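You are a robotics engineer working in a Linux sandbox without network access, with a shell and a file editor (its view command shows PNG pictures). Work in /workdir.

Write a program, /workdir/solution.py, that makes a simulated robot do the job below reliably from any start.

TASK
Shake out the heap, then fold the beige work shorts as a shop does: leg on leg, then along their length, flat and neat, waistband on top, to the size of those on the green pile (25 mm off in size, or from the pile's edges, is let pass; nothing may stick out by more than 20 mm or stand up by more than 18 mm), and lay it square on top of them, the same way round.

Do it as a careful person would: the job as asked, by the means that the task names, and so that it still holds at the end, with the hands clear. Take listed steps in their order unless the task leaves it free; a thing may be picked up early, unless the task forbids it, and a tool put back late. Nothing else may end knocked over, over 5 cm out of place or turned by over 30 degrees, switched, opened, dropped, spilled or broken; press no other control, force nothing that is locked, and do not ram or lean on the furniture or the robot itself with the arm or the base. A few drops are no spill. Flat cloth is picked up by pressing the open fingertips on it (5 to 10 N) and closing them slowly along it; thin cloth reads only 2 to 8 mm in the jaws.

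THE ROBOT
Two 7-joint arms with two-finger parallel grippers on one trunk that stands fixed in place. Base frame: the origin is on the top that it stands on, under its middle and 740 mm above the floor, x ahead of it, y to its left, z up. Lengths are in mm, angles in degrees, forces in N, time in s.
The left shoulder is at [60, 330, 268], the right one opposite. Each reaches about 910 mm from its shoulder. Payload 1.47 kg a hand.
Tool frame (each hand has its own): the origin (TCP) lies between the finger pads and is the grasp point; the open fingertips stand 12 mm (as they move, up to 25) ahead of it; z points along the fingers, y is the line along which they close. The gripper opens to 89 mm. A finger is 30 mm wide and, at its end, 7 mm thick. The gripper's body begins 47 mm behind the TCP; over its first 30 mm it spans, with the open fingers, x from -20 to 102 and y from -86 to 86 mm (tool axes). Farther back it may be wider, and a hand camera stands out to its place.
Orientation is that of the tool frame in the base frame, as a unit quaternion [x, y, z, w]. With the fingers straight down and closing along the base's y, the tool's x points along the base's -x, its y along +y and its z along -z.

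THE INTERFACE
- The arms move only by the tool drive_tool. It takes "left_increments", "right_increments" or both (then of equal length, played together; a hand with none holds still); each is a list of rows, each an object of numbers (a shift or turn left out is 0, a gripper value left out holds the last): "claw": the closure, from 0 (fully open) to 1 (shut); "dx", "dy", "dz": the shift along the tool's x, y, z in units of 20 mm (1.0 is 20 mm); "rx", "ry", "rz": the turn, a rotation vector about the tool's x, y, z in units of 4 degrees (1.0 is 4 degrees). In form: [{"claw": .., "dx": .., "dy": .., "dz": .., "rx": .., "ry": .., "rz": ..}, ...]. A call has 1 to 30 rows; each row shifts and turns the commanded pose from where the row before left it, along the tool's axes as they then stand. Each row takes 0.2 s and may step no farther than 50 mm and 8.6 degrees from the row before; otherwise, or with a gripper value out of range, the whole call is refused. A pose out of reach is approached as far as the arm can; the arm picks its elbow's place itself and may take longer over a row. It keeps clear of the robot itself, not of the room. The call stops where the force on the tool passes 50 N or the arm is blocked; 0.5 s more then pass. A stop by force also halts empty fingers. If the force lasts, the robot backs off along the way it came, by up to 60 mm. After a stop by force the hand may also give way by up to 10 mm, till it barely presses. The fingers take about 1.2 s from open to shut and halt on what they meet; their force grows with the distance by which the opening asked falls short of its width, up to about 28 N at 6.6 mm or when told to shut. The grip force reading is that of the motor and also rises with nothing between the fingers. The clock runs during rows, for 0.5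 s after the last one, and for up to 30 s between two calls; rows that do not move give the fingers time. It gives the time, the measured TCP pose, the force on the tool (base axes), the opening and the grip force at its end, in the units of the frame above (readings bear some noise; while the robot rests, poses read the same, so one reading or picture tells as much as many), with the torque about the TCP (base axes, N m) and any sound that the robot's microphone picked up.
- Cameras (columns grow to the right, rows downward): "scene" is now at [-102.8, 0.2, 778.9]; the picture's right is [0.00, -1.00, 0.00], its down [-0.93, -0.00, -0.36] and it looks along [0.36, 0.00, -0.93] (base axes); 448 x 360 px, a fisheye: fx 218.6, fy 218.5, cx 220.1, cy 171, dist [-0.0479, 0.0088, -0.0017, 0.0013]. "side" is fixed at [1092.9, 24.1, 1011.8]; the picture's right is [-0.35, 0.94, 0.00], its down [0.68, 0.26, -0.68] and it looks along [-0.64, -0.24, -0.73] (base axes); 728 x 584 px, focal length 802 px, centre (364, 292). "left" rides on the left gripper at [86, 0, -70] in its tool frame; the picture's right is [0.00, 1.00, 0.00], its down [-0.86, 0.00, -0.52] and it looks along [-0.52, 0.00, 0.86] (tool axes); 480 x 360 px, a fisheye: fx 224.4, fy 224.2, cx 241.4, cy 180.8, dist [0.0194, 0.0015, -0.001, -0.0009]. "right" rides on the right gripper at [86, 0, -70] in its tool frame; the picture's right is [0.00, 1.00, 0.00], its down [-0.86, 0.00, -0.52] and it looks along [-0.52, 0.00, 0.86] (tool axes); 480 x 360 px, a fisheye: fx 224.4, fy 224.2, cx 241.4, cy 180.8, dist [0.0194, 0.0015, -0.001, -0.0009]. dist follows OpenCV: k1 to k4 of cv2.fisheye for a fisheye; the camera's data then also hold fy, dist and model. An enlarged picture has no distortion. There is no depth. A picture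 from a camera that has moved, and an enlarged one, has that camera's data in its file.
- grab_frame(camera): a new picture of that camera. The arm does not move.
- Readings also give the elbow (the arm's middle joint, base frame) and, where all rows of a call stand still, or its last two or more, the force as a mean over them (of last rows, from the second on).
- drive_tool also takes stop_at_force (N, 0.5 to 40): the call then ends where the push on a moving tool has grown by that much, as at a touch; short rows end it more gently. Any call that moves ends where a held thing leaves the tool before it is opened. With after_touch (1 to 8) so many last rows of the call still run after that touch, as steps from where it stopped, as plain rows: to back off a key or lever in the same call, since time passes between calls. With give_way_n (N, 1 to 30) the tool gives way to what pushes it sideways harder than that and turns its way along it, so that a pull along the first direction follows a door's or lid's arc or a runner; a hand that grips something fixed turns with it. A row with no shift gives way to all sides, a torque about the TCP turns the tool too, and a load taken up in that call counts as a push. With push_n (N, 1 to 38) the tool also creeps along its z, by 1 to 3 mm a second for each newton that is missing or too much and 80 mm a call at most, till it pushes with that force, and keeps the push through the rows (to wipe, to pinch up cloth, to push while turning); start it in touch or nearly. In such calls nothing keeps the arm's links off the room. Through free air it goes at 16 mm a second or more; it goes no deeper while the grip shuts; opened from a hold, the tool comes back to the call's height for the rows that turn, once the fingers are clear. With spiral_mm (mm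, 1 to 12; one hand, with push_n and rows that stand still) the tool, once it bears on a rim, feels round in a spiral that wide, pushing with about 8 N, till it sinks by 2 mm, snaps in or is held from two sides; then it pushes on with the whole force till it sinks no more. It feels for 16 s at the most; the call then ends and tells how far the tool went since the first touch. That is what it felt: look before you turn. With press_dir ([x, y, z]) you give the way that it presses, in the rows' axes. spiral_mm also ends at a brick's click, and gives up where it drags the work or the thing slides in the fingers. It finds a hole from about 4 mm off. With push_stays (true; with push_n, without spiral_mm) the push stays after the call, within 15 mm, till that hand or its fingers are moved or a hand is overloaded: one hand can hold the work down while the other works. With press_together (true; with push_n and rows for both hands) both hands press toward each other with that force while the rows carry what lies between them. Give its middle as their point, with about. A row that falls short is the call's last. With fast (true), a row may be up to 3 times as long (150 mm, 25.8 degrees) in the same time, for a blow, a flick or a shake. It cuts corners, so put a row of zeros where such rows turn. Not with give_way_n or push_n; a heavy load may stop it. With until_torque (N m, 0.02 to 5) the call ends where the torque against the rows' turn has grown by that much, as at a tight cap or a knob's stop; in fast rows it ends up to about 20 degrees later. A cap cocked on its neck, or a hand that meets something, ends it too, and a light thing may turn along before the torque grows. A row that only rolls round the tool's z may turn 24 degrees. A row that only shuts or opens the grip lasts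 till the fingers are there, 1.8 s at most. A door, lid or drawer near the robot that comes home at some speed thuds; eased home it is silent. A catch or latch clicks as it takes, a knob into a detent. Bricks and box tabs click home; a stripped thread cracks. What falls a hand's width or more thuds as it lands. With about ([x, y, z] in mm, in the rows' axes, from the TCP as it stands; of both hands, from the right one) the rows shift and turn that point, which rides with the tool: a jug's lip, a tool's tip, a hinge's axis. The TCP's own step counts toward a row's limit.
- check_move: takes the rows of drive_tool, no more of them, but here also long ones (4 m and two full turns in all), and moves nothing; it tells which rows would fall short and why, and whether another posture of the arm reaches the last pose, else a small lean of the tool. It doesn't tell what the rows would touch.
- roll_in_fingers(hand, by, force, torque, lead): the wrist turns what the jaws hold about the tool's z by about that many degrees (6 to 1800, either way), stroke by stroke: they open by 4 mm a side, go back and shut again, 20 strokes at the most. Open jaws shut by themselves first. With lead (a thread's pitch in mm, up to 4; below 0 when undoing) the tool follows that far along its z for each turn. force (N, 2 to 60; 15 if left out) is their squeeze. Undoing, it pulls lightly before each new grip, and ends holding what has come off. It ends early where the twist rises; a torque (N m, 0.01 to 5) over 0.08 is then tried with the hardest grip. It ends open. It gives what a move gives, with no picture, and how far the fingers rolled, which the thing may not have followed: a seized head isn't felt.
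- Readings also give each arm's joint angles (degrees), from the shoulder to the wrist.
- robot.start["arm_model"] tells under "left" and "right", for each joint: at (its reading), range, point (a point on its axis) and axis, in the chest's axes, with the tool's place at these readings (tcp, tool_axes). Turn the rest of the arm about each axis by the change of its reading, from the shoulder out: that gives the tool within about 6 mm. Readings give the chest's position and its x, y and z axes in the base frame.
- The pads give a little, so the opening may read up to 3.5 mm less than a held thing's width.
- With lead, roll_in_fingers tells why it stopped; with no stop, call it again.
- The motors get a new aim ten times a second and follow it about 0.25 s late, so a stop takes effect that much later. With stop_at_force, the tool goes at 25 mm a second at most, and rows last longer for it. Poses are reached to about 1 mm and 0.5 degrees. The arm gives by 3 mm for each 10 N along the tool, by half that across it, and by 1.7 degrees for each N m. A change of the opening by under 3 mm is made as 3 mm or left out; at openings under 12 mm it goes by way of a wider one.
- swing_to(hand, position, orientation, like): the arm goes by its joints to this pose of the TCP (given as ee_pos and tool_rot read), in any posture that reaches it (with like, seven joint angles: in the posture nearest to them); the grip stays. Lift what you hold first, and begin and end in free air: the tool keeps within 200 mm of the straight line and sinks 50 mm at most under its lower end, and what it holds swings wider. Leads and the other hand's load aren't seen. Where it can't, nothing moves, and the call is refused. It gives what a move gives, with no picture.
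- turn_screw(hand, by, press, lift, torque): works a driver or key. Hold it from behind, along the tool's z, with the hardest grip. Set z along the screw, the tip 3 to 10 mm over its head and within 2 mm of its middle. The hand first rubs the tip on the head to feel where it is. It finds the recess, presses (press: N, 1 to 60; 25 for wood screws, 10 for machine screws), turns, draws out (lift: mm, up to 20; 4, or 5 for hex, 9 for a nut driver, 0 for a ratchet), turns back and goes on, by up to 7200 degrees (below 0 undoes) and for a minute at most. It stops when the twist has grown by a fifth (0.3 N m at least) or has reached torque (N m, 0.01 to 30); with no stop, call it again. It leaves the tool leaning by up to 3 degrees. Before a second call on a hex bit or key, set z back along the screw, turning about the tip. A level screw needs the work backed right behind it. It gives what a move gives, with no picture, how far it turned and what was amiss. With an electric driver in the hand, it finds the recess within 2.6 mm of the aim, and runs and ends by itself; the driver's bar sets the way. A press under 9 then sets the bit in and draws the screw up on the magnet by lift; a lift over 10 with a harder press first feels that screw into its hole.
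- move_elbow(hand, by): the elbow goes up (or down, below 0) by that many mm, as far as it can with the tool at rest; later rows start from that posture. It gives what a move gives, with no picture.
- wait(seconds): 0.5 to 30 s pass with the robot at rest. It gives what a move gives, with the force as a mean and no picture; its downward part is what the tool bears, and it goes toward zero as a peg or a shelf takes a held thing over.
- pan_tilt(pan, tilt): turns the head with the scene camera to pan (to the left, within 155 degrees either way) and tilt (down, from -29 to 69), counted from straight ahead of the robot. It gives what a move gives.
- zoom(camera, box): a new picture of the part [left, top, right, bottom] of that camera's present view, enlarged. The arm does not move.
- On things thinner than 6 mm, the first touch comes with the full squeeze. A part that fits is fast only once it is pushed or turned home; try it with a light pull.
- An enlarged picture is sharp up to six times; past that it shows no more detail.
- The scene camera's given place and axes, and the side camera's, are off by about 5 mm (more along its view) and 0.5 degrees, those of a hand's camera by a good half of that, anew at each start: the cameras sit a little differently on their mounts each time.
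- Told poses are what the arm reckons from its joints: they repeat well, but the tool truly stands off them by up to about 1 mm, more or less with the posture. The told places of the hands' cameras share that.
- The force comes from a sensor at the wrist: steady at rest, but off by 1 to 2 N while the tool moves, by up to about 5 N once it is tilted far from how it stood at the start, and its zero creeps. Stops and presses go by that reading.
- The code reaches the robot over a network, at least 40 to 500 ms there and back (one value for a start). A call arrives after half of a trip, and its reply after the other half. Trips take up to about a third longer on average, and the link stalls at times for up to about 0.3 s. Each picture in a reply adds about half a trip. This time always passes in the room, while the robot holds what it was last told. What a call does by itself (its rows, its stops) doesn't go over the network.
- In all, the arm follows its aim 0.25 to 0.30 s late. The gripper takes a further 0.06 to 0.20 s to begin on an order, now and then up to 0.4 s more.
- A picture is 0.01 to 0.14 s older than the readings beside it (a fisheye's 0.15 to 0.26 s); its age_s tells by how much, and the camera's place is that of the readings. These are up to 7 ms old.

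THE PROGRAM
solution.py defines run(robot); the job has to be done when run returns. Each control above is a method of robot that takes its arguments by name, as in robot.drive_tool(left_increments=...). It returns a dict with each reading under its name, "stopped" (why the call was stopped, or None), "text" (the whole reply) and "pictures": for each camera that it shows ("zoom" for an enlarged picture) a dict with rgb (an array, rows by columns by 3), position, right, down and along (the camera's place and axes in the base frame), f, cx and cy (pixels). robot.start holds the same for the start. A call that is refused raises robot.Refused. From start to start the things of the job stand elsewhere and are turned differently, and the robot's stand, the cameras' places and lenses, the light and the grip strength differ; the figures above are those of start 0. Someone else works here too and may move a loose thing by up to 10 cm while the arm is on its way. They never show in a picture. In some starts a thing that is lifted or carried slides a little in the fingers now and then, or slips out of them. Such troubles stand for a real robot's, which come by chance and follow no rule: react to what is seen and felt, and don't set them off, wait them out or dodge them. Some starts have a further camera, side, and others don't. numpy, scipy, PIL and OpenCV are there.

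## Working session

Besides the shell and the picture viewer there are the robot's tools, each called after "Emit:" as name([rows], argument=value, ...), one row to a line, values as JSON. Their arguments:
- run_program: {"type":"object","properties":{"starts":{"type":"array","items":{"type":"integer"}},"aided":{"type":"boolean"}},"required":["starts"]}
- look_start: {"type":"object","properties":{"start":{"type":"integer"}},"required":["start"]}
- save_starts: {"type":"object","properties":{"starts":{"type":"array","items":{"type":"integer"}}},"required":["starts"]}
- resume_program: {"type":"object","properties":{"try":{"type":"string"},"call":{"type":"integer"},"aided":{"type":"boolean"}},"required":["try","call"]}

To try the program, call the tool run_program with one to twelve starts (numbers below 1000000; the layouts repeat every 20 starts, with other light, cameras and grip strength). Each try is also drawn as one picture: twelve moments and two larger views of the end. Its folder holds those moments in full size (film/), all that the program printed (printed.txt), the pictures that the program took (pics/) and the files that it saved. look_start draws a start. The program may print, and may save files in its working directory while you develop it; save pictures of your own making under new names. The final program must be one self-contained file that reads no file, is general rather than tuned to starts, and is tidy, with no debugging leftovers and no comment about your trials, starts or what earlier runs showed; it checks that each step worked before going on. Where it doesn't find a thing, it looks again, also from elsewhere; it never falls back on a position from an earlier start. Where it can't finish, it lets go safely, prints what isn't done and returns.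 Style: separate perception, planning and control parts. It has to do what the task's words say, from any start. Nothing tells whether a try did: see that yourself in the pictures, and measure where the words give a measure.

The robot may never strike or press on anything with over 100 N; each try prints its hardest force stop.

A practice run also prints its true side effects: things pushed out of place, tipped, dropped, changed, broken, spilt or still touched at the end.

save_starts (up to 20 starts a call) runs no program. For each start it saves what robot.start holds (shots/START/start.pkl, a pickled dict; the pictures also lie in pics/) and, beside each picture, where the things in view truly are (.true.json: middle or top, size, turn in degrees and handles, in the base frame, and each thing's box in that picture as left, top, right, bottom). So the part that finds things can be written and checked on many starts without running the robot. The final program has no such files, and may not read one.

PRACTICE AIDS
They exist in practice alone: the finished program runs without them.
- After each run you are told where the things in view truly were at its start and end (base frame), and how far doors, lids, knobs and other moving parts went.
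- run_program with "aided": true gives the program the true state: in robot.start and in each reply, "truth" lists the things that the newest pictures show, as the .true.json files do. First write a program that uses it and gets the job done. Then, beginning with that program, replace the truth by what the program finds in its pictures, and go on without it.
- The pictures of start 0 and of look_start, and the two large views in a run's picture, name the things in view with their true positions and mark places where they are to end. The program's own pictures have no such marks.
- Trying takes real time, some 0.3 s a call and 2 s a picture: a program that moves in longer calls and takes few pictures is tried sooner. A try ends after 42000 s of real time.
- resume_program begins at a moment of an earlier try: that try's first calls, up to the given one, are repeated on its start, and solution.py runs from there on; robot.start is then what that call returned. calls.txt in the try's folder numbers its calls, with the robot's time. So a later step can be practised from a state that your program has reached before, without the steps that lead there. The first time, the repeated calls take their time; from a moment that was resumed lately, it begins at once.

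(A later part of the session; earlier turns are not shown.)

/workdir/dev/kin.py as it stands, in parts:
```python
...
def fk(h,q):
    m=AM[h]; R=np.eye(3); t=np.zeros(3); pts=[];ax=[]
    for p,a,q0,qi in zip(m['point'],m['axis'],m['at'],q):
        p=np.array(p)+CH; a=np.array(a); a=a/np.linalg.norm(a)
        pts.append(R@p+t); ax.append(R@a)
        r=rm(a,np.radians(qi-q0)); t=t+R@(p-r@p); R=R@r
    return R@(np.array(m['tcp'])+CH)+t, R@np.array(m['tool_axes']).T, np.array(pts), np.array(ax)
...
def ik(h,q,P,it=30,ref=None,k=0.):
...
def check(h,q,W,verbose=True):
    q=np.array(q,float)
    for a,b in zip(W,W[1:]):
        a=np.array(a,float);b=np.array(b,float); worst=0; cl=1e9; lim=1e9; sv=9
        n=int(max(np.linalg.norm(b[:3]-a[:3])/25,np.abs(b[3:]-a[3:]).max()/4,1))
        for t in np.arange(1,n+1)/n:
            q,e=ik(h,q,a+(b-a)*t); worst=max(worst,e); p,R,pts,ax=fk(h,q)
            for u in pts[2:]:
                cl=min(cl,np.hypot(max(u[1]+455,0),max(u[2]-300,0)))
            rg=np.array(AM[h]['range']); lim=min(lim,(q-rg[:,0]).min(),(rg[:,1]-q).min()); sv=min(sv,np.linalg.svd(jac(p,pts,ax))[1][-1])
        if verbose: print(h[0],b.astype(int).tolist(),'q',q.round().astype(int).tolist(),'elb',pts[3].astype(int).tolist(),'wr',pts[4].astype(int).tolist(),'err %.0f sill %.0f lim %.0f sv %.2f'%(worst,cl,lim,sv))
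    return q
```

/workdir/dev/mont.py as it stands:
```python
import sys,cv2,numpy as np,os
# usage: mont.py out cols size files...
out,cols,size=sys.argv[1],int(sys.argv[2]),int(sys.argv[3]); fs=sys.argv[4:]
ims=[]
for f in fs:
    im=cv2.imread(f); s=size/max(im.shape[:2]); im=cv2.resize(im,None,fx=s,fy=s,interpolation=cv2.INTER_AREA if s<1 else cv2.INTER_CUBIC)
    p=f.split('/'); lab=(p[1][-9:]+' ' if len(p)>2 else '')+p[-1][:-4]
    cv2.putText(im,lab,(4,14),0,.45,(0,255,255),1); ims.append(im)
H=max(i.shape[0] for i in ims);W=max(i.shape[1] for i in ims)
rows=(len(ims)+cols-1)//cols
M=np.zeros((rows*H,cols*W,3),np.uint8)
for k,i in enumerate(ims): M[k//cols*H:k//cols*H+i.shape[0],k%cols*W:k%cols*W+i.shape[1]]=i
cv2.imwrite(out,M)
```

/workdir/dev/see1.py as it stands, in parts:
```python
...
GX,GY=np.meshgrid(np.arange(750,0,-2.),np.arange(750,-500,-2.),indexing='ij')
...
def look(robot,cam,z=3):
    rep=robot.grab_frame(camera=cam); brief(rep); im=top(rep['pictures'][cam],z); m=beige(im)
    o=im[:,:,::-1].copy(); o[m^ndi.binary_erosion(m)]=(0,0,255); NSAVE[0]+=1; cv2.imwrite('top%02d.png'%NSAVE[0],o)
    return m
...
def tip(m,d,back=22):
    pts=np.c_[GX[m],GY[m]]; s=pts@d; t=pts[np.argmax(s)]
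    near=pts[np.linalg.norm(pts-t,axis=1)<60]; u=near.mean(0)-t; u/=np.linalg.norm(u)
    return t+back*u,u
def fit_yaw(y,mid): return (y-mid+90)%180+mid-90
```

View /workdir/tmp/m.png

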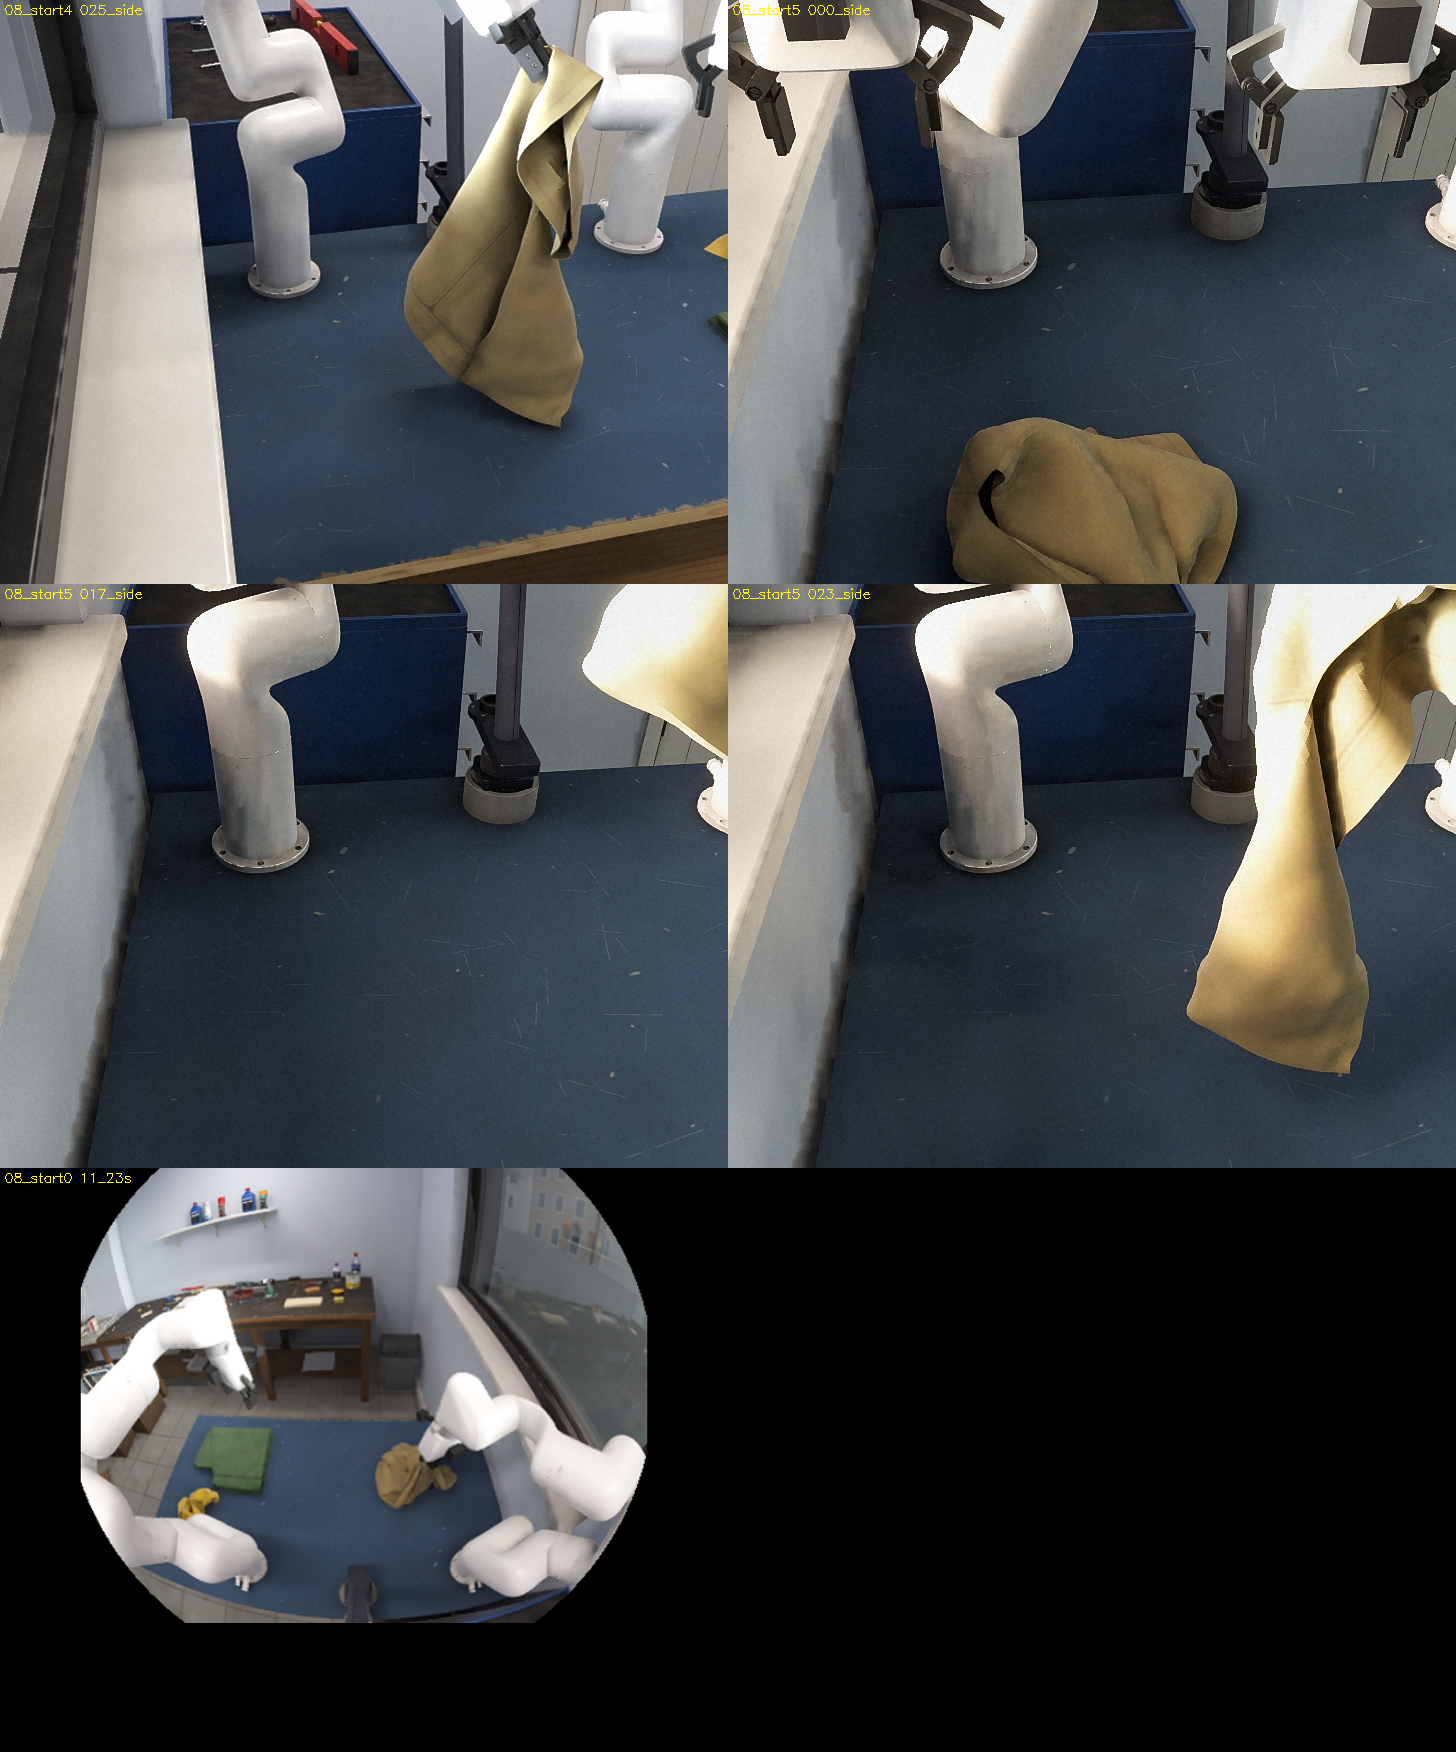

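```bash
cd /workdir; sed -i 's/cl=min(cl,np.hypot(max(u\[1\]+455,0),max(u\[2\]-300,0)))/cl=min(cl,min(pts[3][1],(pts[3]-ax[3]*70)[1])-45+485)/' dev/kin.py; python3 - <<'EOF'
import sys; sys.path.insert(0,'dev')
from kin import *
H=[400,-250,380,0,0,0]
for ref in ([-30,-25,35,115,10,88,12],[-55,-40,50,115,25,88,12]):
    q0,e=ik('right',ref,H,it=100); print(q0.round(),fk('right',q0)[2][3])
    W=[[370,-200,420,0,15,0],[312,-207,150,22,0,0],[312,-207,28,22,0,0],[312,-207,200,22,0,0],[430,0,850,50,90,0],[420,100,720,50,80,0],[420,60,620,50,60,0],[420,-300,300,50,10,0],[420,-300,30,100,0,0],[250,-200,30,-60,0,0],[500,-300,500,70,20,0],H]
    check('right',q0,[H]+W+W)
EOF
```

```text
[-27. -29.  29. 115.  13.  91.  -1.] [ -17.83107152 -262.60654324  547.3741067 ]
r [370, -200, 420, 0, 15, 0] q [-22, -45, 28, 121, 19, 85, 2] elb [-91, -241, 508] wr [232, -202, 638] err 0 sill 119 lim 60 sv 0.43
r [312, -207, 150, 22, 0, 0] q [-11, -40, 37, 159, 27, 58, -18] elb [-87, -269, 519] wr [236, -212, 396] err 0 sill 109 lim 22 sv 0.42
r [312, -207, 28, 22, 0, 0] q [-20, -13, 53, 166, 26, 24, -14] elb [42, -279, 560] wr [236, -217, 274] err 0 sill 102 lim 15 sv 0.19
r [312, -207, 200, 22, 0, 0] q [-12, -45, 34, 153, 25, 69, -19] elb [-106, -263, 506] wr [236, -211, 446] err 0 sill 111 lim 16 sv 0.28
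r [430, 0, 850, 50, 90, 0] q [-2, -19, 28, 79, 49, 34, -34] elb [11, -304, 560] wr [238, -161, 787] err 0 sill 68 lim 30 sv 0.25
r [420, 100, 720, 50, 80, 0] q [-5, -21, 43, 94, 42, 24, -28] elb [-8, -288, 554] wr [229, -72, 696] err 0 sill 76 lim 85 sv 0.25
r [420, 60, 620, 50, 60, 0] q [-4, -27, 36, 101, 39, 44, -27] elb [-31, -292, 548] wr [234, -107, 684] err 0 sill 88 lim 80 sv 0.27
r [420, -300, 300, 50, 10, 0] q [-12, -29, 10, 134, 14, 69, -57] elb [-32, -301, 549] wr [317, -322, 535] err 0 sill 65 lim 47 sv 0.34
r [420, -300, 30, 100, 0, 0] q [-6, 4, 11, 152, -2, 24, -94] elb [133, -328, 556] wr [344, -308, 276] err 0 sill 42 lim 29 sv 0.27
r [250, -200, 30, -60, 0, 0] q [6, -23, 40, 175, 35, 27, 72] elb [-22, -303, 552] wr [175, -216, 276] err 0 sill 43 lim 6 sv 0.25
r [500, -300, 500, 70, 20, 0] q [17, -6, -22, 81, 17, 98, -72] elb [84, -343, 564] wr [395, -375, 723] err 0 sill 13 lim 7 sv 0.29
r [400, -250, 380, 0, 0, 0] q [11, -24, 2, 115, 1, 89, 12] elb [-10, -341, 557] wr [325, -266, 626] err 0 sill 18 lim 66 sv 0.31
r [370, -200, 420, 0, 15, 0] q [13, -37, 9, 122, 0, 81, 21] elb [-73, -351, 533] wr [237, -226, 639] err 0 sill 23 lim 59 sv 0.45
r [312, -207, 150, 22, 0, 0] q [21, -33, 5, 160, 3, 53, 1] elb [-49, -367, 542] wr [242, -236, 396] err 0 sill 3 lim 21 sv 0.47
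r [312, -207, 28, 22, 0, 0] q [20, -9, 7, 167, 3, 21, 2] elb [64, -321, 565] wr [242, -238, 274] err 0 sill 17 lim 14 sv 0.27
r [312, -207, 200, 22, 0, 0] q [21, -37, 5, 154, 3, 63, 1] elb [-69, -374, 532] wr [242, -236, 446] err 0 sill 2 lim 14 sv 0.36
r [430, 0, 850, 50, 90, 0] q [43, -16, -2, 81, 21, 27, -20] elb [39, -352, 564] wr [251, -172, 778] err 0 sill -26 lim 28 sv 0.28
r [420, 100, 720, 50, 80, 0] q [37, -15, 11, 97, 9, 18, -6] elb [32, -338, 564] wr [249, -90, 688] err 0 sill 36 lim 84 sv 0.23
r [420, 60, 620, 50, 60, 0] q [38, -20, 7, 103, 11, 37, -9] elb [14, -357, 560] wr [248, -124, 678] err 0 sill 32 lim 78 sv 0.26
r [420, -300, 300, 50, 10, 0] q [27, -31, -21, 134, -4, 68, -41] elb [-29, -396, 544] wr [317, -343, 533] err 0 sill -33 lim 47 sv 0.37
r [420, -300, 30, 100, 0, 0] q [40, 5, -34, 151, 7, 25, -100] elb [131, -308, 556] wr [343, -299, 276] err 0 sill -24 lim 30 sv 0.22
r [250, -200, 30, -60, 0, 0] q [34, -20, 0, 177, 0, 23, 94] elb [17, -359, 561] wr [187, -242, 276] err 0 sill 21 lim 4 sv 0.20
r [500, -300, 500, 70, 20, 0] q [76, -19, -64, 82, 0, 96, -58] elb [88, -412, 552] wr [397, -392, 718] err 0 sill -77 lim 5 sv 0.17
r [400, -250, 380, 0, 0, 0] q [47, -27, -25, 115, -11, 90, 25] elb [13, -411, 550] wr [330, -281, 626] err 0 sill -49 lim 66 sv 0.21
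[-46. -36.  40. 114.  22.  94. -10.] [ -10.83328643 -206.12889041  529.31826816]
r [370, -200, 420, 0, 15, 0] q [-39, -52, 34, 120, 30, 91, -8] elb [-80, -176, 481] wr [233, -188, 638] err 0 sill 185 lim 61 sv 0.42
r [312, -207, 150, 22, 0, 0] q [-27, -51, 51, 157, 41, 67, -30] elb [-104, -199, 479] wr [236, -196, 396] err 0 sill 185 lim 24 sv 0.41
r [312, -207, 28, 22, 0, 0] q [-42, -27, 80, 163, 54, 34, -33] elb [0, -207, 532] wr [237, -191, 274] err 0 sill 183 lim 18 sv 0.21
r [312, -207, 200, 22, 0, 0] q [-27, -53, 44, 152, 35, 75, -29] elb [-113, -202, 473] wr [236, -198, 446] err 0 sill 180 lim 18 sv 0.28
r [430, 0, 850, 50, 90, 0] q [-24, -24, 38, 77, 65, 42, -40] elb [1, -267, 553] wr [234, -157, 791] err 0 sill 106 lim 31 sv 0.26
r [420, 100, 720, 50, 80, 0] q [-25, -31, 51, 92, 63, 34, -38] elb [-31, -241, 537] wr [221, -64, 703] err 0 sill 111 lim 83 sv 0.27
r [420, 60, 620, 50, 60, 0] q [-23, -34, 44, 100, 55, 53, -35] elb [-49, -243, 531] wr [229, -99, 689] err 0 sill 134 lim 81 sv 0.30
r [420, -300, 300, 50, 10, 0] q [-29, -32, 23, 133, 22, 72, -64] elb [-27, -256, 543] wr [319, -313, 537] err 0 sill 116 lim 48 sv 0.36
r [420, -300, 30, 100, 0, 0] q [-27, 5, 31, 151, -6, 25, -91] elb [133, -337, 556] wr [344, -311, 276] err 0 sill 33 lim 30 sv 0.23
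r [250, -200, 30, -60, 0, 0] q [-8, -29, 58, 174, 49, 33, 62] elb [-50, -270, 537] wr [174, -202, 276] err 0 sill 35 lim 7 sv 0.20
r [500, -300, 500, 70, 20, 0] q [1, -5, -7, 81, 19, 99, -73] elb [85, -336, 564] wr [395, -374, 724] err 0 sill 34 lim 8 sv 0.27
r [400, -250, 380, 0, 0, 0] q [-5, -25, 14, 115, 6, 89, 7] elb [-15, -310, 555] wr [324, -259, 626] err 0 sill 35 lim 66 sv 0.33
r [370, -200, 420, 0, 15, 0] q [-2, -39, 18, 121, 8, 82, 13] elb [-85, -307, 526] wr [234, -217, 639] err 0 sill 62 lim 60 sv 0.44
r [312, -207, 150, 22, 0, 0] q [8, -35, 19, 160, 13, 54, -7] elb [-66, -329, 537] wr [238, -227, 396] err 0 sill 45 lim 21 sv 0.45
r [312, -207, 28, 22, 0, 0] q [4, -9, 25, 167, 11, 22, -3] elb [57, -307, 564] wr [239, -231, 274] err 0 sill 52 lim 14 sv 0.24
r [312, -207, 200, 22, 0, 0] q [6, -39, 18, 154, 12, 64, -7] elb [-87, -330, 526] wr [238, -226, 446] err 0 sill 45 lim 15 sv 0.32
r [430, 0, 850, 50, 90, 0] q [24, -16, 11, 80, 33, 29, -26] elb [26, -334, 563] wr [245, -167, 781] err 0 sill 14 lim 29 sv 0.26
r [420, 100, 720, 50, 80, 0] q [20, -17, 25, 96, 22, 19, -15] elb [16, -321, 562] wr [240, -83, 690] err 0 sill 50 lim 85 sv 0.23
r [420, 60, 620, 50, 60, 0] q [20, -22, 20, 103, 22, 39, -17] elb [-5, -334, 558] wr [242, -117, 680] err 0 sill 51 lim 78 sv 0.26
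r [420, -300, 300, 50, 10, 0] q [10, -29, -8, 134, 4, 68, -48] elb [-33, -354, 549] wr [316, -334, 534] err 0 sill 7 lim 47 sv 0.35
r [420, -300, 30, 100, 0, 0] q [19, 4, -14, 152, 2, 24, -97] elb [132, -318, 556] wr [344, -303, 276] err 0 sill 15 lim 29 sv 0.27
r [250, -200, 30, -60, 0, 0] q [22, -21, 18, 177, 16, 24, 84] elb [1, -336, 559] wr [180, -231, 276] err 0 sill 41 lim 4 sv 0.25
r [500, -300, 500, 70, 20, 0] q [45, -8, -46, 81, 13, 97, -68] elb [83, -360, 563] wr [395, -379, 722] err 0 sill -33 lim 5 sv 0.22
r [400, -250, 380, 0, 0, 0] q [32, -25, -14, 115, -6, 89, 19] elb [1, -381, 555] wr [328, -275, 626] err 0 sill -18 lim 66 sv 0.25
```

```bash
cd /workdir; cat > dev/ctl.py <<'EOF'
import time, pickle, os
import numpy as np, cv2
from scipy import ndimage as ndi
from scipy.spatial.transform import Rotation as Rot
T0=time.time(); LOG=open('log.txt','w'); np.set_printoptions(precision=1,suppress=True,linewidth=200)
def log(*a): print(*a,file=LOG,flush=True)
HANDS=('left','right'); WALL_Y=-480.
def rot(yaw, pitch=0., roll=0.):
    return Rot.from_euler('ZXY',[yaw+180,roll,180+pitch],degrees=True)
def angles(R,near):
    yaw,roll,pitch=R.as_euler('ZXY',degrees=True); a=np.array([yaw-180,pitch-180,roll])
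    return near+(a-near+180)%360-180
def P(x,y,z,yaw,pitch=0.,roll=0.): return np.array([x,y,z,yaw,pitch,roll],float)
class Chain:
    def __init__(s,m,chest):
        s.point=np.array(m['point'])+chest; s.axis=np.array(m['axis']); s.axis/=np.linalg.norm(s.axis,axis=1)[:,None]
        s.at=np.array(m['at']); s.range=np.array(m['range']); s.tcp=np.array(m['tcp'])+chest; s.tool=np.array(m['tool_axes']).T
    def fk(s,q):
        turns=Rot.from_rotvec(s.axis*np.radians(q-s.at)[:,None]).as_matrix()
        R,t=np.eye(3),np.zeros(3); pts,ax=[],[]
        for p,a,r in zip(s.point,s.axis,turns):
            pts.append(R@p+t); ax.append(R@a); t=t+R@(p-r@p); R=R@r
        return R@s.tcp+t,R@s.tool,np.array(pts),np.array(ax)
    def solve(s,q,pose,swivel=0.,steps=3):
        G=rot(*pose[3:]).as_matrix()
        for i in range(steps):
            p,R,pts,ax=s.fk(q); e=np.r_[(pose[:3]-p)/300,Rot.from_matrix(G@R.T).as_rotvec()]
            J=np.vstack([np.cross(ax,p-pts).T/300,ax.T]); d=np.degrees(J.T@np.linalg.solve(J@J.T+1e-4*np.eye(6),e))
            if swivel and i==0:
                n=np.linalg.svd(J)[2][-1]; w=pts[4]-pts[1]
                elbow=np.cross(ax[:3],pts[3]-pts[:3]).T@n[:3]
                d=d+swivel*n*np.sign(elbow@np.cross(w,pts[3]-pts[1])) * -1
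            q=np.clip(q+d,s.range[:,0],s.range[:,1])
        return q
    def wall_gap(s,q):
        _,_,pts,ax=s.fk(q)
        return min(pts[3,1],pts[3,1]-70*ax[3,1])-45-WALL_Y
    def least_gap(s,q,path):
        gap=1e9
        for pose in path:
            q=s.solve(q,pose,steps=2); gap=min(gap,s.wall_gap(q))
        return gap
class Arms:
    def __init__(s, robot, ang=None):
        s.r = robot; s.last = robot.start
        s.chain={h:Chain(robot.start['arm_model'][h],np.array(robot.start['chest position'])) for h in HANDS}
        s.ang={h:np.array([-180. if robot.start['clock']<.1 else 0,0,0]) for h in HANDS}
        s.take(s.last)
    def take(s, rep):
        if 'left_ee_pos' in rep:
            s.last = rep
            for h in HANDS: s.ang[h]=angles(Rot.from_quat(rep[h+'_tool_rot']),s.ang[h])
        return rep
    def pos(s,h): return np.array(s.last[h + '_ee_pos'], float)
    def q(s,h): return np.array(s.last[h + '_joint angles'], float)
    def pose(s, h): return np.r_[s.pos(h), s.ang[h]]
    def rows(s, h, path):
        p, R = s.pos(h), Rot.from_quat(s.last[h + '_tool_rot']); out = []
        for q, c in path:
            Q=rot(*q[3:]); d = R.inv().apply(q[:3] - p) / 20; w = np.degrees((R.inv() * Q).as_rotvec()) / 4
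            row = dict(dx=float(d[0]), dy=float(d[1]), dz=float(d[2]), rx=float(w[0]), ry=float(w[1]), rz=float(w[2]))
            if c is not None: row['claw'] = float(c)
            out.append(row); p, R = q[:3], Q
        return out
    def swing(s,h,pose,like):
        s.ang[h]=pose[3:].copy()
        s.take(s.r.swing_to(hand=h,position=pose[:3].tolist(),orientation=rot(*pose[3:]).as_quat().tolist(),like=[float(v) for v in like]))
        s.show('swing')
    def guard(s,path,need=25,want=70):
        ch=s.chain['right']; q=s.q('right'); g=ch.least_gap(q,path)
        if g>=need: return
        pose=s.pose('right'); best=(g,q)
        for i in range(16):
            q=ch.solve(q,pose,swivel=8.); g=ch.least_gap(q,path)
            if g>best[0]: best=(g,q)
            if g>=want: break
        log('guard',ch.least_gap(s.q('right'),path),'->',best[0],s.q('right'),best[1])
        s.swing('right',pose,best[1])
    def play(s, paths, **kw):
        n = len(next(iter(paths.values())))
        for i in range(0, n, 30):
            rows={h + '_increments': s.rows(h, p[i:i + 30]) for h, p in paths.items()}
            rep = s.r.drive_tool(**rows, **kw)
            for h,p in paths.items(): s.ang[h]=(s.ang[h]+p[i:i+30][-1][0][3:])/2
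            s.take(rep)
            if rep['stopped']:
                log('STOPPED', rep['stopped'][:120]); break
            bad=False
            for h,p in paths.items():
                q=p[i:i+30][-1][0]; e=np.linalg.norm(q[:3]-s.pos(h)); ea=np.degrees((rot(*q[3:]).inv()*Rot.from_quat(s.last[h+'_tool_rot'])).magnitude())
                if (e>8 or ea>3) and 'push_n' not in kw: log('SHORT',h,q,round(e,1),round(ea,1),[l for l in rep['text'].split('\n') if not l.startswith(('left_','right_','chest','head','clock')) and 'joints allow' not in l]); bad=bad or e>20 or ea>5
            if bad: break
        s.show()
        return rep
    def plan(s,goal,step,turn,n,claw):
        ways={h:np.vstack([s.pose(h),np.atleast_2d(g)]) for h,g in goal.items()}
        k=len(next(iter(ways.values()))); paths={h:[] for h in ways}
        for i in range(1,k):
            m=n
            for h,w in ways.items():
                d=w[i]-w[i-1]
                a=np.linalg.norm(d[3:])+abs(d[5])*.5
                m=max(m,int(np.ceil(np.linalg.norm(d[:3])/step)),int(np.ceil(a/turn)))
            for h,w in ways.items():
                c=claw.get(h) if isinstance(claw,dict) else claw
                paths[h]+=[(w[i-1]+(w[i]-w[i-1])*t,c) for t in np.arange(1,m+1)/m]
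        return paths
    def move(s, step=45., turn=8., n=1, claw=None, opts={}, then=[], **goal):
        if 'right' in goal and s.pos('right')[2]>60:
            s.guard([p for p,c in s.plan(dict(right=np.vstack([np.atleast_2d(goal['right'])]+list(then))),50,12,1,None)['right']])
        return s.play(s.plan(goal,step,turn,n,claw), **opts)
    def grip(s,**c):
        rep=s.take(s.r.drive_tool(**{h+'_increments':[dict(claw=float(v))] for h,v in c.items()})); s.show('grip'); return rep
    def wait(s,t):
        return s.take(s.r.wait(seconds=t))
    def show(s,tag=''):
        l=s.last
        log('t=%.1f r=%.0f'%(l['clock'],time.time()-T0), *['%s %s F%s w%.1f g%.0f'%(h[0].upper(), np.round(s.pose(h)).astype(int).tolist(), l[h+'_contact_force'], l[h+'_width'], l[h+'_grasp_force']) for h in HANDS],'gap %.0f'%s.chain['right'].wall_gap(s.q('right')),tag)
    def joints(s):
        for h in HANDS: log(h,s.last[h+'_joint angles'],s.last[h+'_elbow'])
def truth(rep):
    t=[t for t in rep.get('truth',[]) or [] if t['name'].startswith('beige')]
    return t[0] if t else None
def brief(rep):
    t=truth(rep)
    if t: log('   own',np.array(t['own_corners']).astype(int).tolist(),'neck',t['neck'],'open',t['lies_open'],'top',t['top_z'])
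    return t
def zoom(robot,cam,box):
    rep=robot.zoom(camera=cam,box=list(box)); brief(rep); return rep
def pinch(a, spots, width=50, force=7, z0=40, steps=1):
    c0=1-width/89
    a.move(claw=c0,then=[np.r_[spots['right'][:2],200,spots['right'][3:]]] if 'right' in spots else [],**{h:np.r_[p[:2],z0,p[3:]] for h,p in spots.items()})
    rows=[dict(claw=float(c)) for c in [c0]*4+list(np.linspace(c0,1,steps+1)[1:])]
    rep=a.take(a.r.drive_tool(push_n=force,**{h+'_increments':rows for h in spots})); a.show('pinch')
def ready(a):
    a.move(left=P(400,250,380,-180),right=P(400,-250,380,-180))
    a.move(turn=22,left=P(400,250,380,0),right=P(400,-250,380,0),opts=dict(fast=True))
    a.joints()
    a.swing('left',P(400,250,380,0),[11,-25,2,115,1,89,12]); a.swing('right',P(400,-250,380,0),[-46,-36,40,114,22,94,-10])
    a.joints()
EOF
sed -i '/^def ready/,/a.joints()/d' dev/see1.py
cat > dev/t_guard.py <<'EOF'
import os; os.chdir('/workdir/tmp'); exec(open('/workdir/dev/ctl.py').read())
import sys; sys.path.insert(0,'/workdir/dev'); import kin
print((rot(30,40).inv()*kin.rot(30,40)).magnitude(), angles(rot(30,95,10),np.zeros(3)))
ch=Chain(kin.AM['right'],kin.CH); q=np.array([10.4, -23.9, 2.1, 115.3, 0.9, 88.7, 12.2])
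t=time.time()
for i in range(10): q=ch.solve(q,P(400,-250,380,0),swivel=8.); print(q,ch.wall_gap(q))
print(time.time()-t)
EOF
python3 dev/t_guard.py
```

```text
0.0 [30. 95. 10.]
[  4.4 -24.1   6.7 115.2   2.7  88.8  10.4] 36.80610421168609
[ -1.7 -24.5  11.2 115.2   4.6  88.9   8.4] 48.29560603881566
[ -7.7 -25.1  15.6 115.1   6.6  89.2   6.4] 60.34565150226865
[-13.7 -25.9  19.9 115.1   8.6  89.5   4.3] 73.10870948357365
[-19.6 -27.   24.1 115.   10.7  90.    2.1] 86.74619067997293
[-25.6 -28.3  28.1 114.8  12.9  90.5  -0.3] 101.42035707426339
[-31.4 -29.9  31.9 114.7  15.3  91.3  -2.8] 117.27850512750041
[-37.2 -31.8  35.4 114.5  17.8  92.3  -5.4] 134.42735093316526
[-42.9 -34.1  38.5 114.2  20.5  93.4  -8.2] 152.8988287556166
[-48.4 -36.7  41.2 113.9  23.3  94.9 -11.2] 172.61484228550074
0.011140108108520508
```

```bash
cd /workdir; cat dev/ctl.py dev/see1.py > solution.py; cat >> solution.py <<'EOF'
def shots(robot,cam=None):
    zoom(robot,'scene',[90,30,350,290]); robot.grab_frame(camera='side')
    if cam: robot.grab_frame(camera=cam)
def run(robot):
    T=truth(robot.start); own=np.array(T['own_corners'])
    first=T['centre'][0] in (409,338,380,464)
    a = Arms(robot); robot.pan_tilt(pan=0,tilt=40)
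    ready(a)
    a.move(right=P(370,-200,420,0,15))
    m=look(robot,'right',20)
    if first:
        d=own[2]-own[3]; dl=np.degrees(np.arctan2(d[1],d[0]))-74.6; t=own[3,:2]+15*np.array([np.sin(np.radians(dl)),-np.cos(np.radians(dl))])
        a.move(right=P(*t,150,22+dl))
        pinch(a,dict(right=P(*t,0,22+dl)),width=36,z0=38)
    else:
        c=np.array([GX[m].mean(),GY[m].mean()])
        a.move(right=P(*c,170,20),claw=.5)
        a.move(right=P(*c,75,20),step=20)
        a.grip(right=1)
    p=a.pose('right'); p[2]=200; a.move(right=p)
    a.move(right=[P(430,0,860,50,90)],left=[P(430,330,480,-75,85)])
    a.wait(1); shots(robot,'left')
    a.move(right=[P(420,120,720,50,80),P(420,80,620,50,60),P(420,-330,150 if first else 250,50,10)],left=[P(420,360,400,-60,30),P(400,330,400,-30,15),P(400,80,400,0,15)],step=35)
    m=look(robot,'left'); shots(robot); rep=zoom(robot,'left',[140,20,400,280])
    if first:
        own=np.array(truth(rep)['own_corners']); t=own[2,:2]; d=own[3,:2]-t
        yaw=fit_yaw(np.degrees(np.arctan2(d[1],d[0])),-30)
        a.move(left=P(*t,120,yaw))
        pinch(a,dict(left=P(*t,0,yaw)),width=50,z0=45)
        a.move(left=[P(*t,150,yaw),P(450,120,560,-40,20)],right=[P(420,-280,200,50,10),P(450,-200,560,40,20)])
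        a.move(step=10,opts=dict(stop_at_force=4),left=P(450,260,560,-40,20))
        a.wait(1); shots(robot); a.joints()
        return
    t,u=tip(m,np.array([0,1.])); yaw=fit_yaw(np.degrees(np.arctan2(u[1],u[0])),-30); log(t,u,yaw)
    a.move(left=P(*t,120,yaw))
    pinch(a,dict(left=P(*t,0,yaw)),width=55,z0=40)
    a.grip(right=0)
    a.move(left=[P(*t,200,yaw),P(430,0,880,-50,90)],right=[P(420,-330,400,30,10),P(470,-250,450,60,60)])
    a.wait(1); shots(robot,'right')
    a.move(left=[P(420,-120,760,-50,80),P(420,-100,660,-50,60),P(420,230,300,-50,10)],right=[P(420,-330,400,50,30),P(400,-330,400,30,15),P(400,-200,400,0,15)],step=35)
    m=look(robot,'right'); shots(robot); zoom(robot,'right',[80,20,340,280])
    t,u=tip(m,np.array([0,-1.])); yaw=fit_yaw(np.degrees(np.arctan2(u[1],u[0])),30); log(t,u,yaw)
    a.move(right=P(*t,120,yaw))
    pinch(a,dict(right=P(*t,0,yaw)),width=55,z0=40)
    a.move(right=[P(*t,150,yaw),P(420,-280,520,70,20)],left=[P(420,230,350,-50,10),P(420,300,520,-70,20)])
    a.move(step=10,opts=dict(stop_at_force=5),left=P(420,480,520,-70,20))
    a.wait(1); shots(robot); a.joints()
EOF
```

```text
(no output)
```

Emit:
run_program(starts=[0,1,2,3,4,5,6,7], aided=true)

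```text
start 0: the program ran to its end; ended at 64 s after 30 calls; force stops 0; side effects: work shorts is still touched; picture: runs/009_start0/film.png
truly, at the start (base frame, mm): beige work shorts middle [409.0, -185.0, 30.0], its own corners (two of the hem, then the upper outer ends) [[458.0, -198.0, 1.0], [464.0, -87.0, 1.0], [350.0, -54.0, 4.0], [312.0, -192.0, 3.0]], the middle of its top edge [394.0, -102.0, 1.0], 19% lying open
truly, at the end (base frame, mm): beige work shorts middle [456.0, 254.0, 353.0], its own corners (two of the hem, then the upper outer ends) [[542.0, 285.0, 120.0], [410.0, 335.0, 109.0], [463.0, 241.0, 360.0], [500.0, 173.0, 382.0]], the middle of its top edge [410.0, 239.0, 492.0], 13% lying open

start 1: the program ran to its end; ended at 89 s after 43 calls; force stops 0; side effects: work shorts is still touched; picture: runs/009_start1/film.png
truly, at the start (base frame, mm): beige work shorts middle [344.0, -260.0, 30.0], its own corners (two of the hem, then the upper outer ends) [[394.0, -266.0, 1.0], [384.0, -155.0, 1.0], [267.0, -138.0, 4.0], [248.0, -281.0, 3.0]], the middle of its top edge [317.0, -180.0, 1.0], 19% lying open
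truly, at the end (base frame, mm): beige work shorts middle [430.0, -37.0, 353.0], its own corners (two of the hem, then the upper outer ends) [[408.0, 314.0, 476.0], [449.0, -303.0, 338.0], [461.0, -114.0, 138.0], [454.0, 30.0, 161.0]], the middle of its top edge [416.0, -103.0, 194.0], 16% lying open

start 2: the program ran to its end; ended at 63 s after 31 calls; force stops 0; side effects: work shorts is still touched; picture: runs/009_start2/film.png
truly, at the start (base frame, mm): beige work shorts middle [338.0, -270.0, 30.0], its own corners (two of the hem, then the upper outer ends) [[388.0, -273.0, 1.0], [369.0, -163.0, 1.0], [251.0, -155.0, 4.0], [244.0, -299.0, 3.0]], the middle of its top edge [304.0, -193.0, 1.0], 19% lying open
truly, at the end (base frame, mm): beige work shorts middle [477.0, 223.0, 224.0], its own corners (two of the hem, then the upper outer ends) [[503.0, 241.0, 2.0], [440.0, 271.0, 432.0], [504.0, 344.0, 236.0], [410.0, 129.0, 2.0]], the middle of its top edge [410.0, 267.0, 120.0], 13% lying open

start 3: the program ran to its end; ended at 59 s after 30 calls; force stops 0; side effects: work shorts is still touched; picture: runs/009_start3/film.png
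truly, at the start (base frame, mm): beige work shorts middle [380.0, -256.0, 30.0], its own corners (two of the hem, then the upper outer ends) [[428.0, -271.0, 1.0], [439.0, -160.0, 1.0], [328.0, -122.0, 4.0], [282.0, -258.0, 3.0]], the middle of its top edge [369.0, -172.0, 1.0], 19% lying open
truly, at the end (base frame, mm): beige work shorts middle [465.0, -164.0, 219.0], its own corners (two of the hem, then the upper outer ends) [[405.0, -239.0, 93.0], [454.0, 42.0, 2.0], [380.0, -105.0, 198.0], [449.0, -188.0, 527.0]], the middle of its top edge [389.0, -156.0, 342.0], 19% lying open

start 4: the program ran to its end; ended at 98 s after 52 calls; force stops 0; side effects: none; picture: runs/009_start4/film.png
truly, at the start (base frame, mm): beige work shorts middle [516.0, -269.0, 30.0], its own corners (two of the hem, then the upper outer ends) [[565.0, -280.0, 1.0], [564.0, -168.0, 1.0], [449.0, -142.0, 4.0], [419.0, -283.0, 3.0]], the middle of its top edge [495.0, -188.0, 1.0], 19% lying open
truly, at the end (base frame, mm): beige work shorts middle [506.0, -222.0, 29.0], its own corners (two of the hem, then the upper outer ends) [[567.0, -279.0, 1.0], [587.0, -101.0, 1.0], [476.0, -120.0, 2.0], [418.0, -284.0, 3.0]], the middle of its top edge [494.0, -171.0, 1.0], 20% lying open

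start 5: the program ran to its end; ended at 81 s after 45 calls; force stops 0; side effects: work shorts is still touched; picture: runs/009_start5/film.png
truly, at the start (base frame, mm): beige work shorts middle [480.0, -251.0, 30.0], its own corners (two of the hem, then the upper outer ends) [[523.0, -277.0, 1.0], [560.0, -172.0, 1.0], [460.0, -109.0, 4.0], [385.0, -231.0, 3.0]], the middle of its top edge [489.0, -167.0, 1.0], 19% lying open
truly, at the end (base frame, mm): beige work shorts middle [424.0, -22.0, 396.0], its own corners (two of the hem, then the upper outer ends) [[409.0, 372.0, 495.0], [426.0, -157.0, 154.0], [471.0, -295.0, 439.0], [462.0, -20.0, 246.0]], the middle of its top edge [428.0, -159.0, 328.0], 15% lying open

start 6: the program ran to its end; ended at 51 s after 30 calls; force stops 0; side effects: work shorts is still touched; picture: runs/009_start6/film.png
truly, at the start (base frame, mm): beige work shorts middle [464.0, -184.0, 30.0], its own corners (two of the hem, then the upper outer ends) [[506.0, -211.0, 1.0], [546.0, -107.0, 1.0], [448.0, -41.0, 4.0], [369.0, -161.0, 3.0]], the middle of its top edge [475.0, -100.0, 1.0], 19% lying open
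truly, at the end (base frame, mm): beige work shorts middle [470.0, -170.0, 226.0], its own corners (two of the hem, then the upper outer ends) [[467.0, -253.0, 96.0], [457.0, 24.0, 2.0], [403.0, -118.0, 202.0], [449.0, -193.0, 526.0]], the middle of its top edge [390.0, -161.0, 342.0], 18% lying open

start 7: the program ran to its end; ended at 71 s after 46 calls; force stops 0; side effects: work shorts is still touched; picture: runs/009_start7/film.png
truly, at the start (base frame, mm): beige work shorts middle [451.0, -267.0, 30.0], its own corners (two of the hem, then the upper outer ends) [[499.0, -255.0, 1.0], [451.0, -154.0, 1.0], [335.0, -181.0, 4.0], [369.0, -320.0, 3.0]], the middle of its top edge [397.0, -201.0, 1.0], 19% lying open
truly, at the end (base frame, mm): beige work shorts middle [427.0, -31.0, 400.0], its own corners (two of the hem, then the upper outer ends) [[413.0, 355.0, 482.0], [419.0, -253.0, 286.0], [469.0, -216.0, 375.0], [474.0, 31.0, 193.0]], the middle of its top edge [410.0, -133.0, 264.0], 16% lying open
```

```bash
cd /workdir; for s in 0 1 2 3 4 5 6 7; do tail -4 runs/009_start$s/log.txt | grep '^t=' | cut -c1-20; done; cut -c1-190 runs/009_start3/log.txt; python3 dev/mont.py tmp/m.png 4 450 $(for s in 0 2 3 6; do ls runs/009_start$s/pics/*zoom.png | head -1; done; for s in 0 2 3 6; do ls runs/009_start$s/pics/*left.png | sed -n 2p; done; for s in 0 2 3 6; do ls runs/009_start$s/pics/*zoom.png | sed -n 3p; done)
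```

```text
t=62.3 r=616 L [450,
t=85.4 r=861 L [420,
t=60.2 r=218 L [449,
t=56.5 r=483 L [449,
t=94.3 r=391 L [420,
t=78.9 r=831 L [421,
t=49.0 r=421 L [449,
t=69.5 r=773 L [420,
t=4.5 r=3 L [400, 249, 380, -180, 0, 0] F[-0.1, 0.0, 0.1] w88.9 g0 R [399, -251, 380, -180, 0, 0] F[-0.1, -0.2, 0.1] w88.9 g0 gap 172 
t=8.1 r=5 L [400, 252, 380, 0, 0, 0] F[-0.2, 0.0, -0.1] w88.9 g0 R [400, -249, 380, 0, 0, 0] F[-0.3, -0.1, 0.0] w88.9 g0 gap 60 
left [6.8, -23.9, 4.6, 115.2, 2.0, 88.9, 11.0] [-10.9, 333.9, 557.1]
right [-7.3, -24.9, 15.5, 115.0, 6.4, 89.2, 6.7] [-15.1, -306.1, 555.1]
t=9.1 r=7 L [400, 250, 380, 0, 0, 0] F[0.0, 0.0, -0.1] w88.9 g0 R [400, -249, 380, 0, 0, 0] F[-0.3, -0.1, -0.1] w88.9 g0 gap 60 swing
t=10.8 r=8 L [400, 250, 380, 0, 0, 0] F[0.0, 0.1, 0.0] w88.9 g0 R [400, -250, 381, 0, 0, 0] F[-0.3, -0.1, 0.1] w88.9 g0 gap 157 swing
left [10.0, -23.9, 2.4, 115.1, 1.1, 88.8, 12.3] [-10.0, 340.0, 557.1]
right [-44.0, -34.7, 39.0, 114.2, 21.0, 93.8, -8.8] [-13.1, -213.2, 532.0]
t=12.0 r=9 L [400, 250, 380, 0, 0, 0] F[-0.1, 0.0, -0.2] w88.9 g0 R [370, -200, 419, 0, 15, 0] F[0.0, 0.3, 0.1] w88.9 g0 gap 184 
   own [[428, -271, 1], [439, -160, 1], [328, -122, 4], [282, -258, 3]] neck [369.0, -172.0, 1.0] open 0.19 top 111.0
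t=14.6 r=11 L [400, 250, 380, 0, 0, 0] F[-0.1, 0.0, -0.1] w88.9 g0 R [282, -274, 150, 19, 0, 0] F[-0.2, -0.1, -0.1] w88.9 g0 gap 163 
t=16.4 r=18 L [400, 250, 380, 0, 0, 0] F[-0.1, -0.1, 0.0] w88.9 g0 R [282, -273, 38, 19, 0, 0] F[-0.2, -0.1, 0.2] w36.3 g0 gap 93 
t=18.9 r=57 L [400, 250, 380, 0, 0, 0] F[-0.1, 0.0, -0.1] w88.9 g0 R [284, -273, 28, 19, 1, 0] F[-0.4, -0.1, 6.7] w2.3 g28 gap 90 pinch
t=20.7 r=85 L [400, 250, 380, 0, 0, 0] F[0.0, 0.0, -0.1] w88.9 g0 R [283, -273, 198, 19, 0, 0] F[0.1, -0.2, -1.0] w2.3 g28 gap 110 
t=24.9 r=139 L [430, 330, 481, -75, 85, 0] F[-0.2, -0.3, 0.3] w88.9 g0 R [430, 1, 860, 50, 90, 0] F[-1.2, -0.3, -3.3] w2.3 g28 gap 68 
   own [[396, -59, 424], [450, 94, 217], [431, 106, 521], [439, 25, 851]] neck [400.0, 74.0, 670.0] open 0.12 top 869.0
t=35.7 r=255 L [400, 80, 400, 0, 15, 0] F[-0.3, 0.1, 0.2] w88.9 g0 R [420, -330, 151, 50, 10, 0] F[-0.1, 0.0, -0.1] w2.3 g28 gap 56 
   own [[435, -84, 1], [461, 188, 2], [304, -73, 7], [410, -321, 120]] neck [374.0, -242.0, 1.0] open 0.33 top 133.0
   own [[435, -84, 1], [461, 188, 2], [304, -73, 7], [410, -321, 120]] neck [374.0, -242.0, 1.0] open 0.33 top 133.0
   own [[435, -84, 1], [461, 188, 2], [304, -73, 7], [410, -321, 120]] neck [374.0, -242.0, 1.0] open 0.33 top 133.0
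t=40.6 r=320 L [305, -75, 121, -67, 0, 0] F[-0.1, 0.1, 0.0] w88.9 g0 R [419, -330, 150, 50, 10, 0] F[0.0, 0.3, -0.1] w2.3 g28 gap 56 
t=42.0 r=337 L [304, -74, 45, -67, 0, 0] F[-0.2, 0.0, 0.0] w49.9 g0 R [419, -330, 151, 50, 10, 0] F[0.0, 0.2, -0.1] w2.3 g28 gap 56 
t=45.4 r=389 L [305, -74, 27, -67, 0, 0] F[-0.7, 1.8, 7.6] w0.0 g23 R [419, -330, 151, 50, 10, 0] F[0.0, 0.1, 0.0] w2.3 g27 gap 56 pinch
t=49.9 r=431 L [449, 118, 555, -40, 20, 0] F[-0.3, 0.1, 0.0] w0.0 g23 R [452, -198, 560, 40, 20, 0] F[-0.4, -0.1, -2.5] w2.3 g28 gap 57 
t=56.5 r=483 L [449, 261, 560, -40, 20, 0] F[-0.1, 0.1, 0.2] w0.0 g23 R [452, -198, 560, 40, 20, 0] F[-0.3, 0.0, -2.5] w2.3 g28 gap 57 
   own [[409, -244, 93], [454, 42, 2], [372, -113, 198], [449, -188, 526]] neck [388.0, -160.0, 342.0] open 0.19 top 543.0
left [16.3, -16.8, -9.7, 83.2, 8.0, 96.2, -31.4] [29.1, 348.2, 564.2]
right [-11.4, -15.3, 17.9, 81.3, 15.3, 96.1, -29.5] [34.8, -307.9, 563.9]
```

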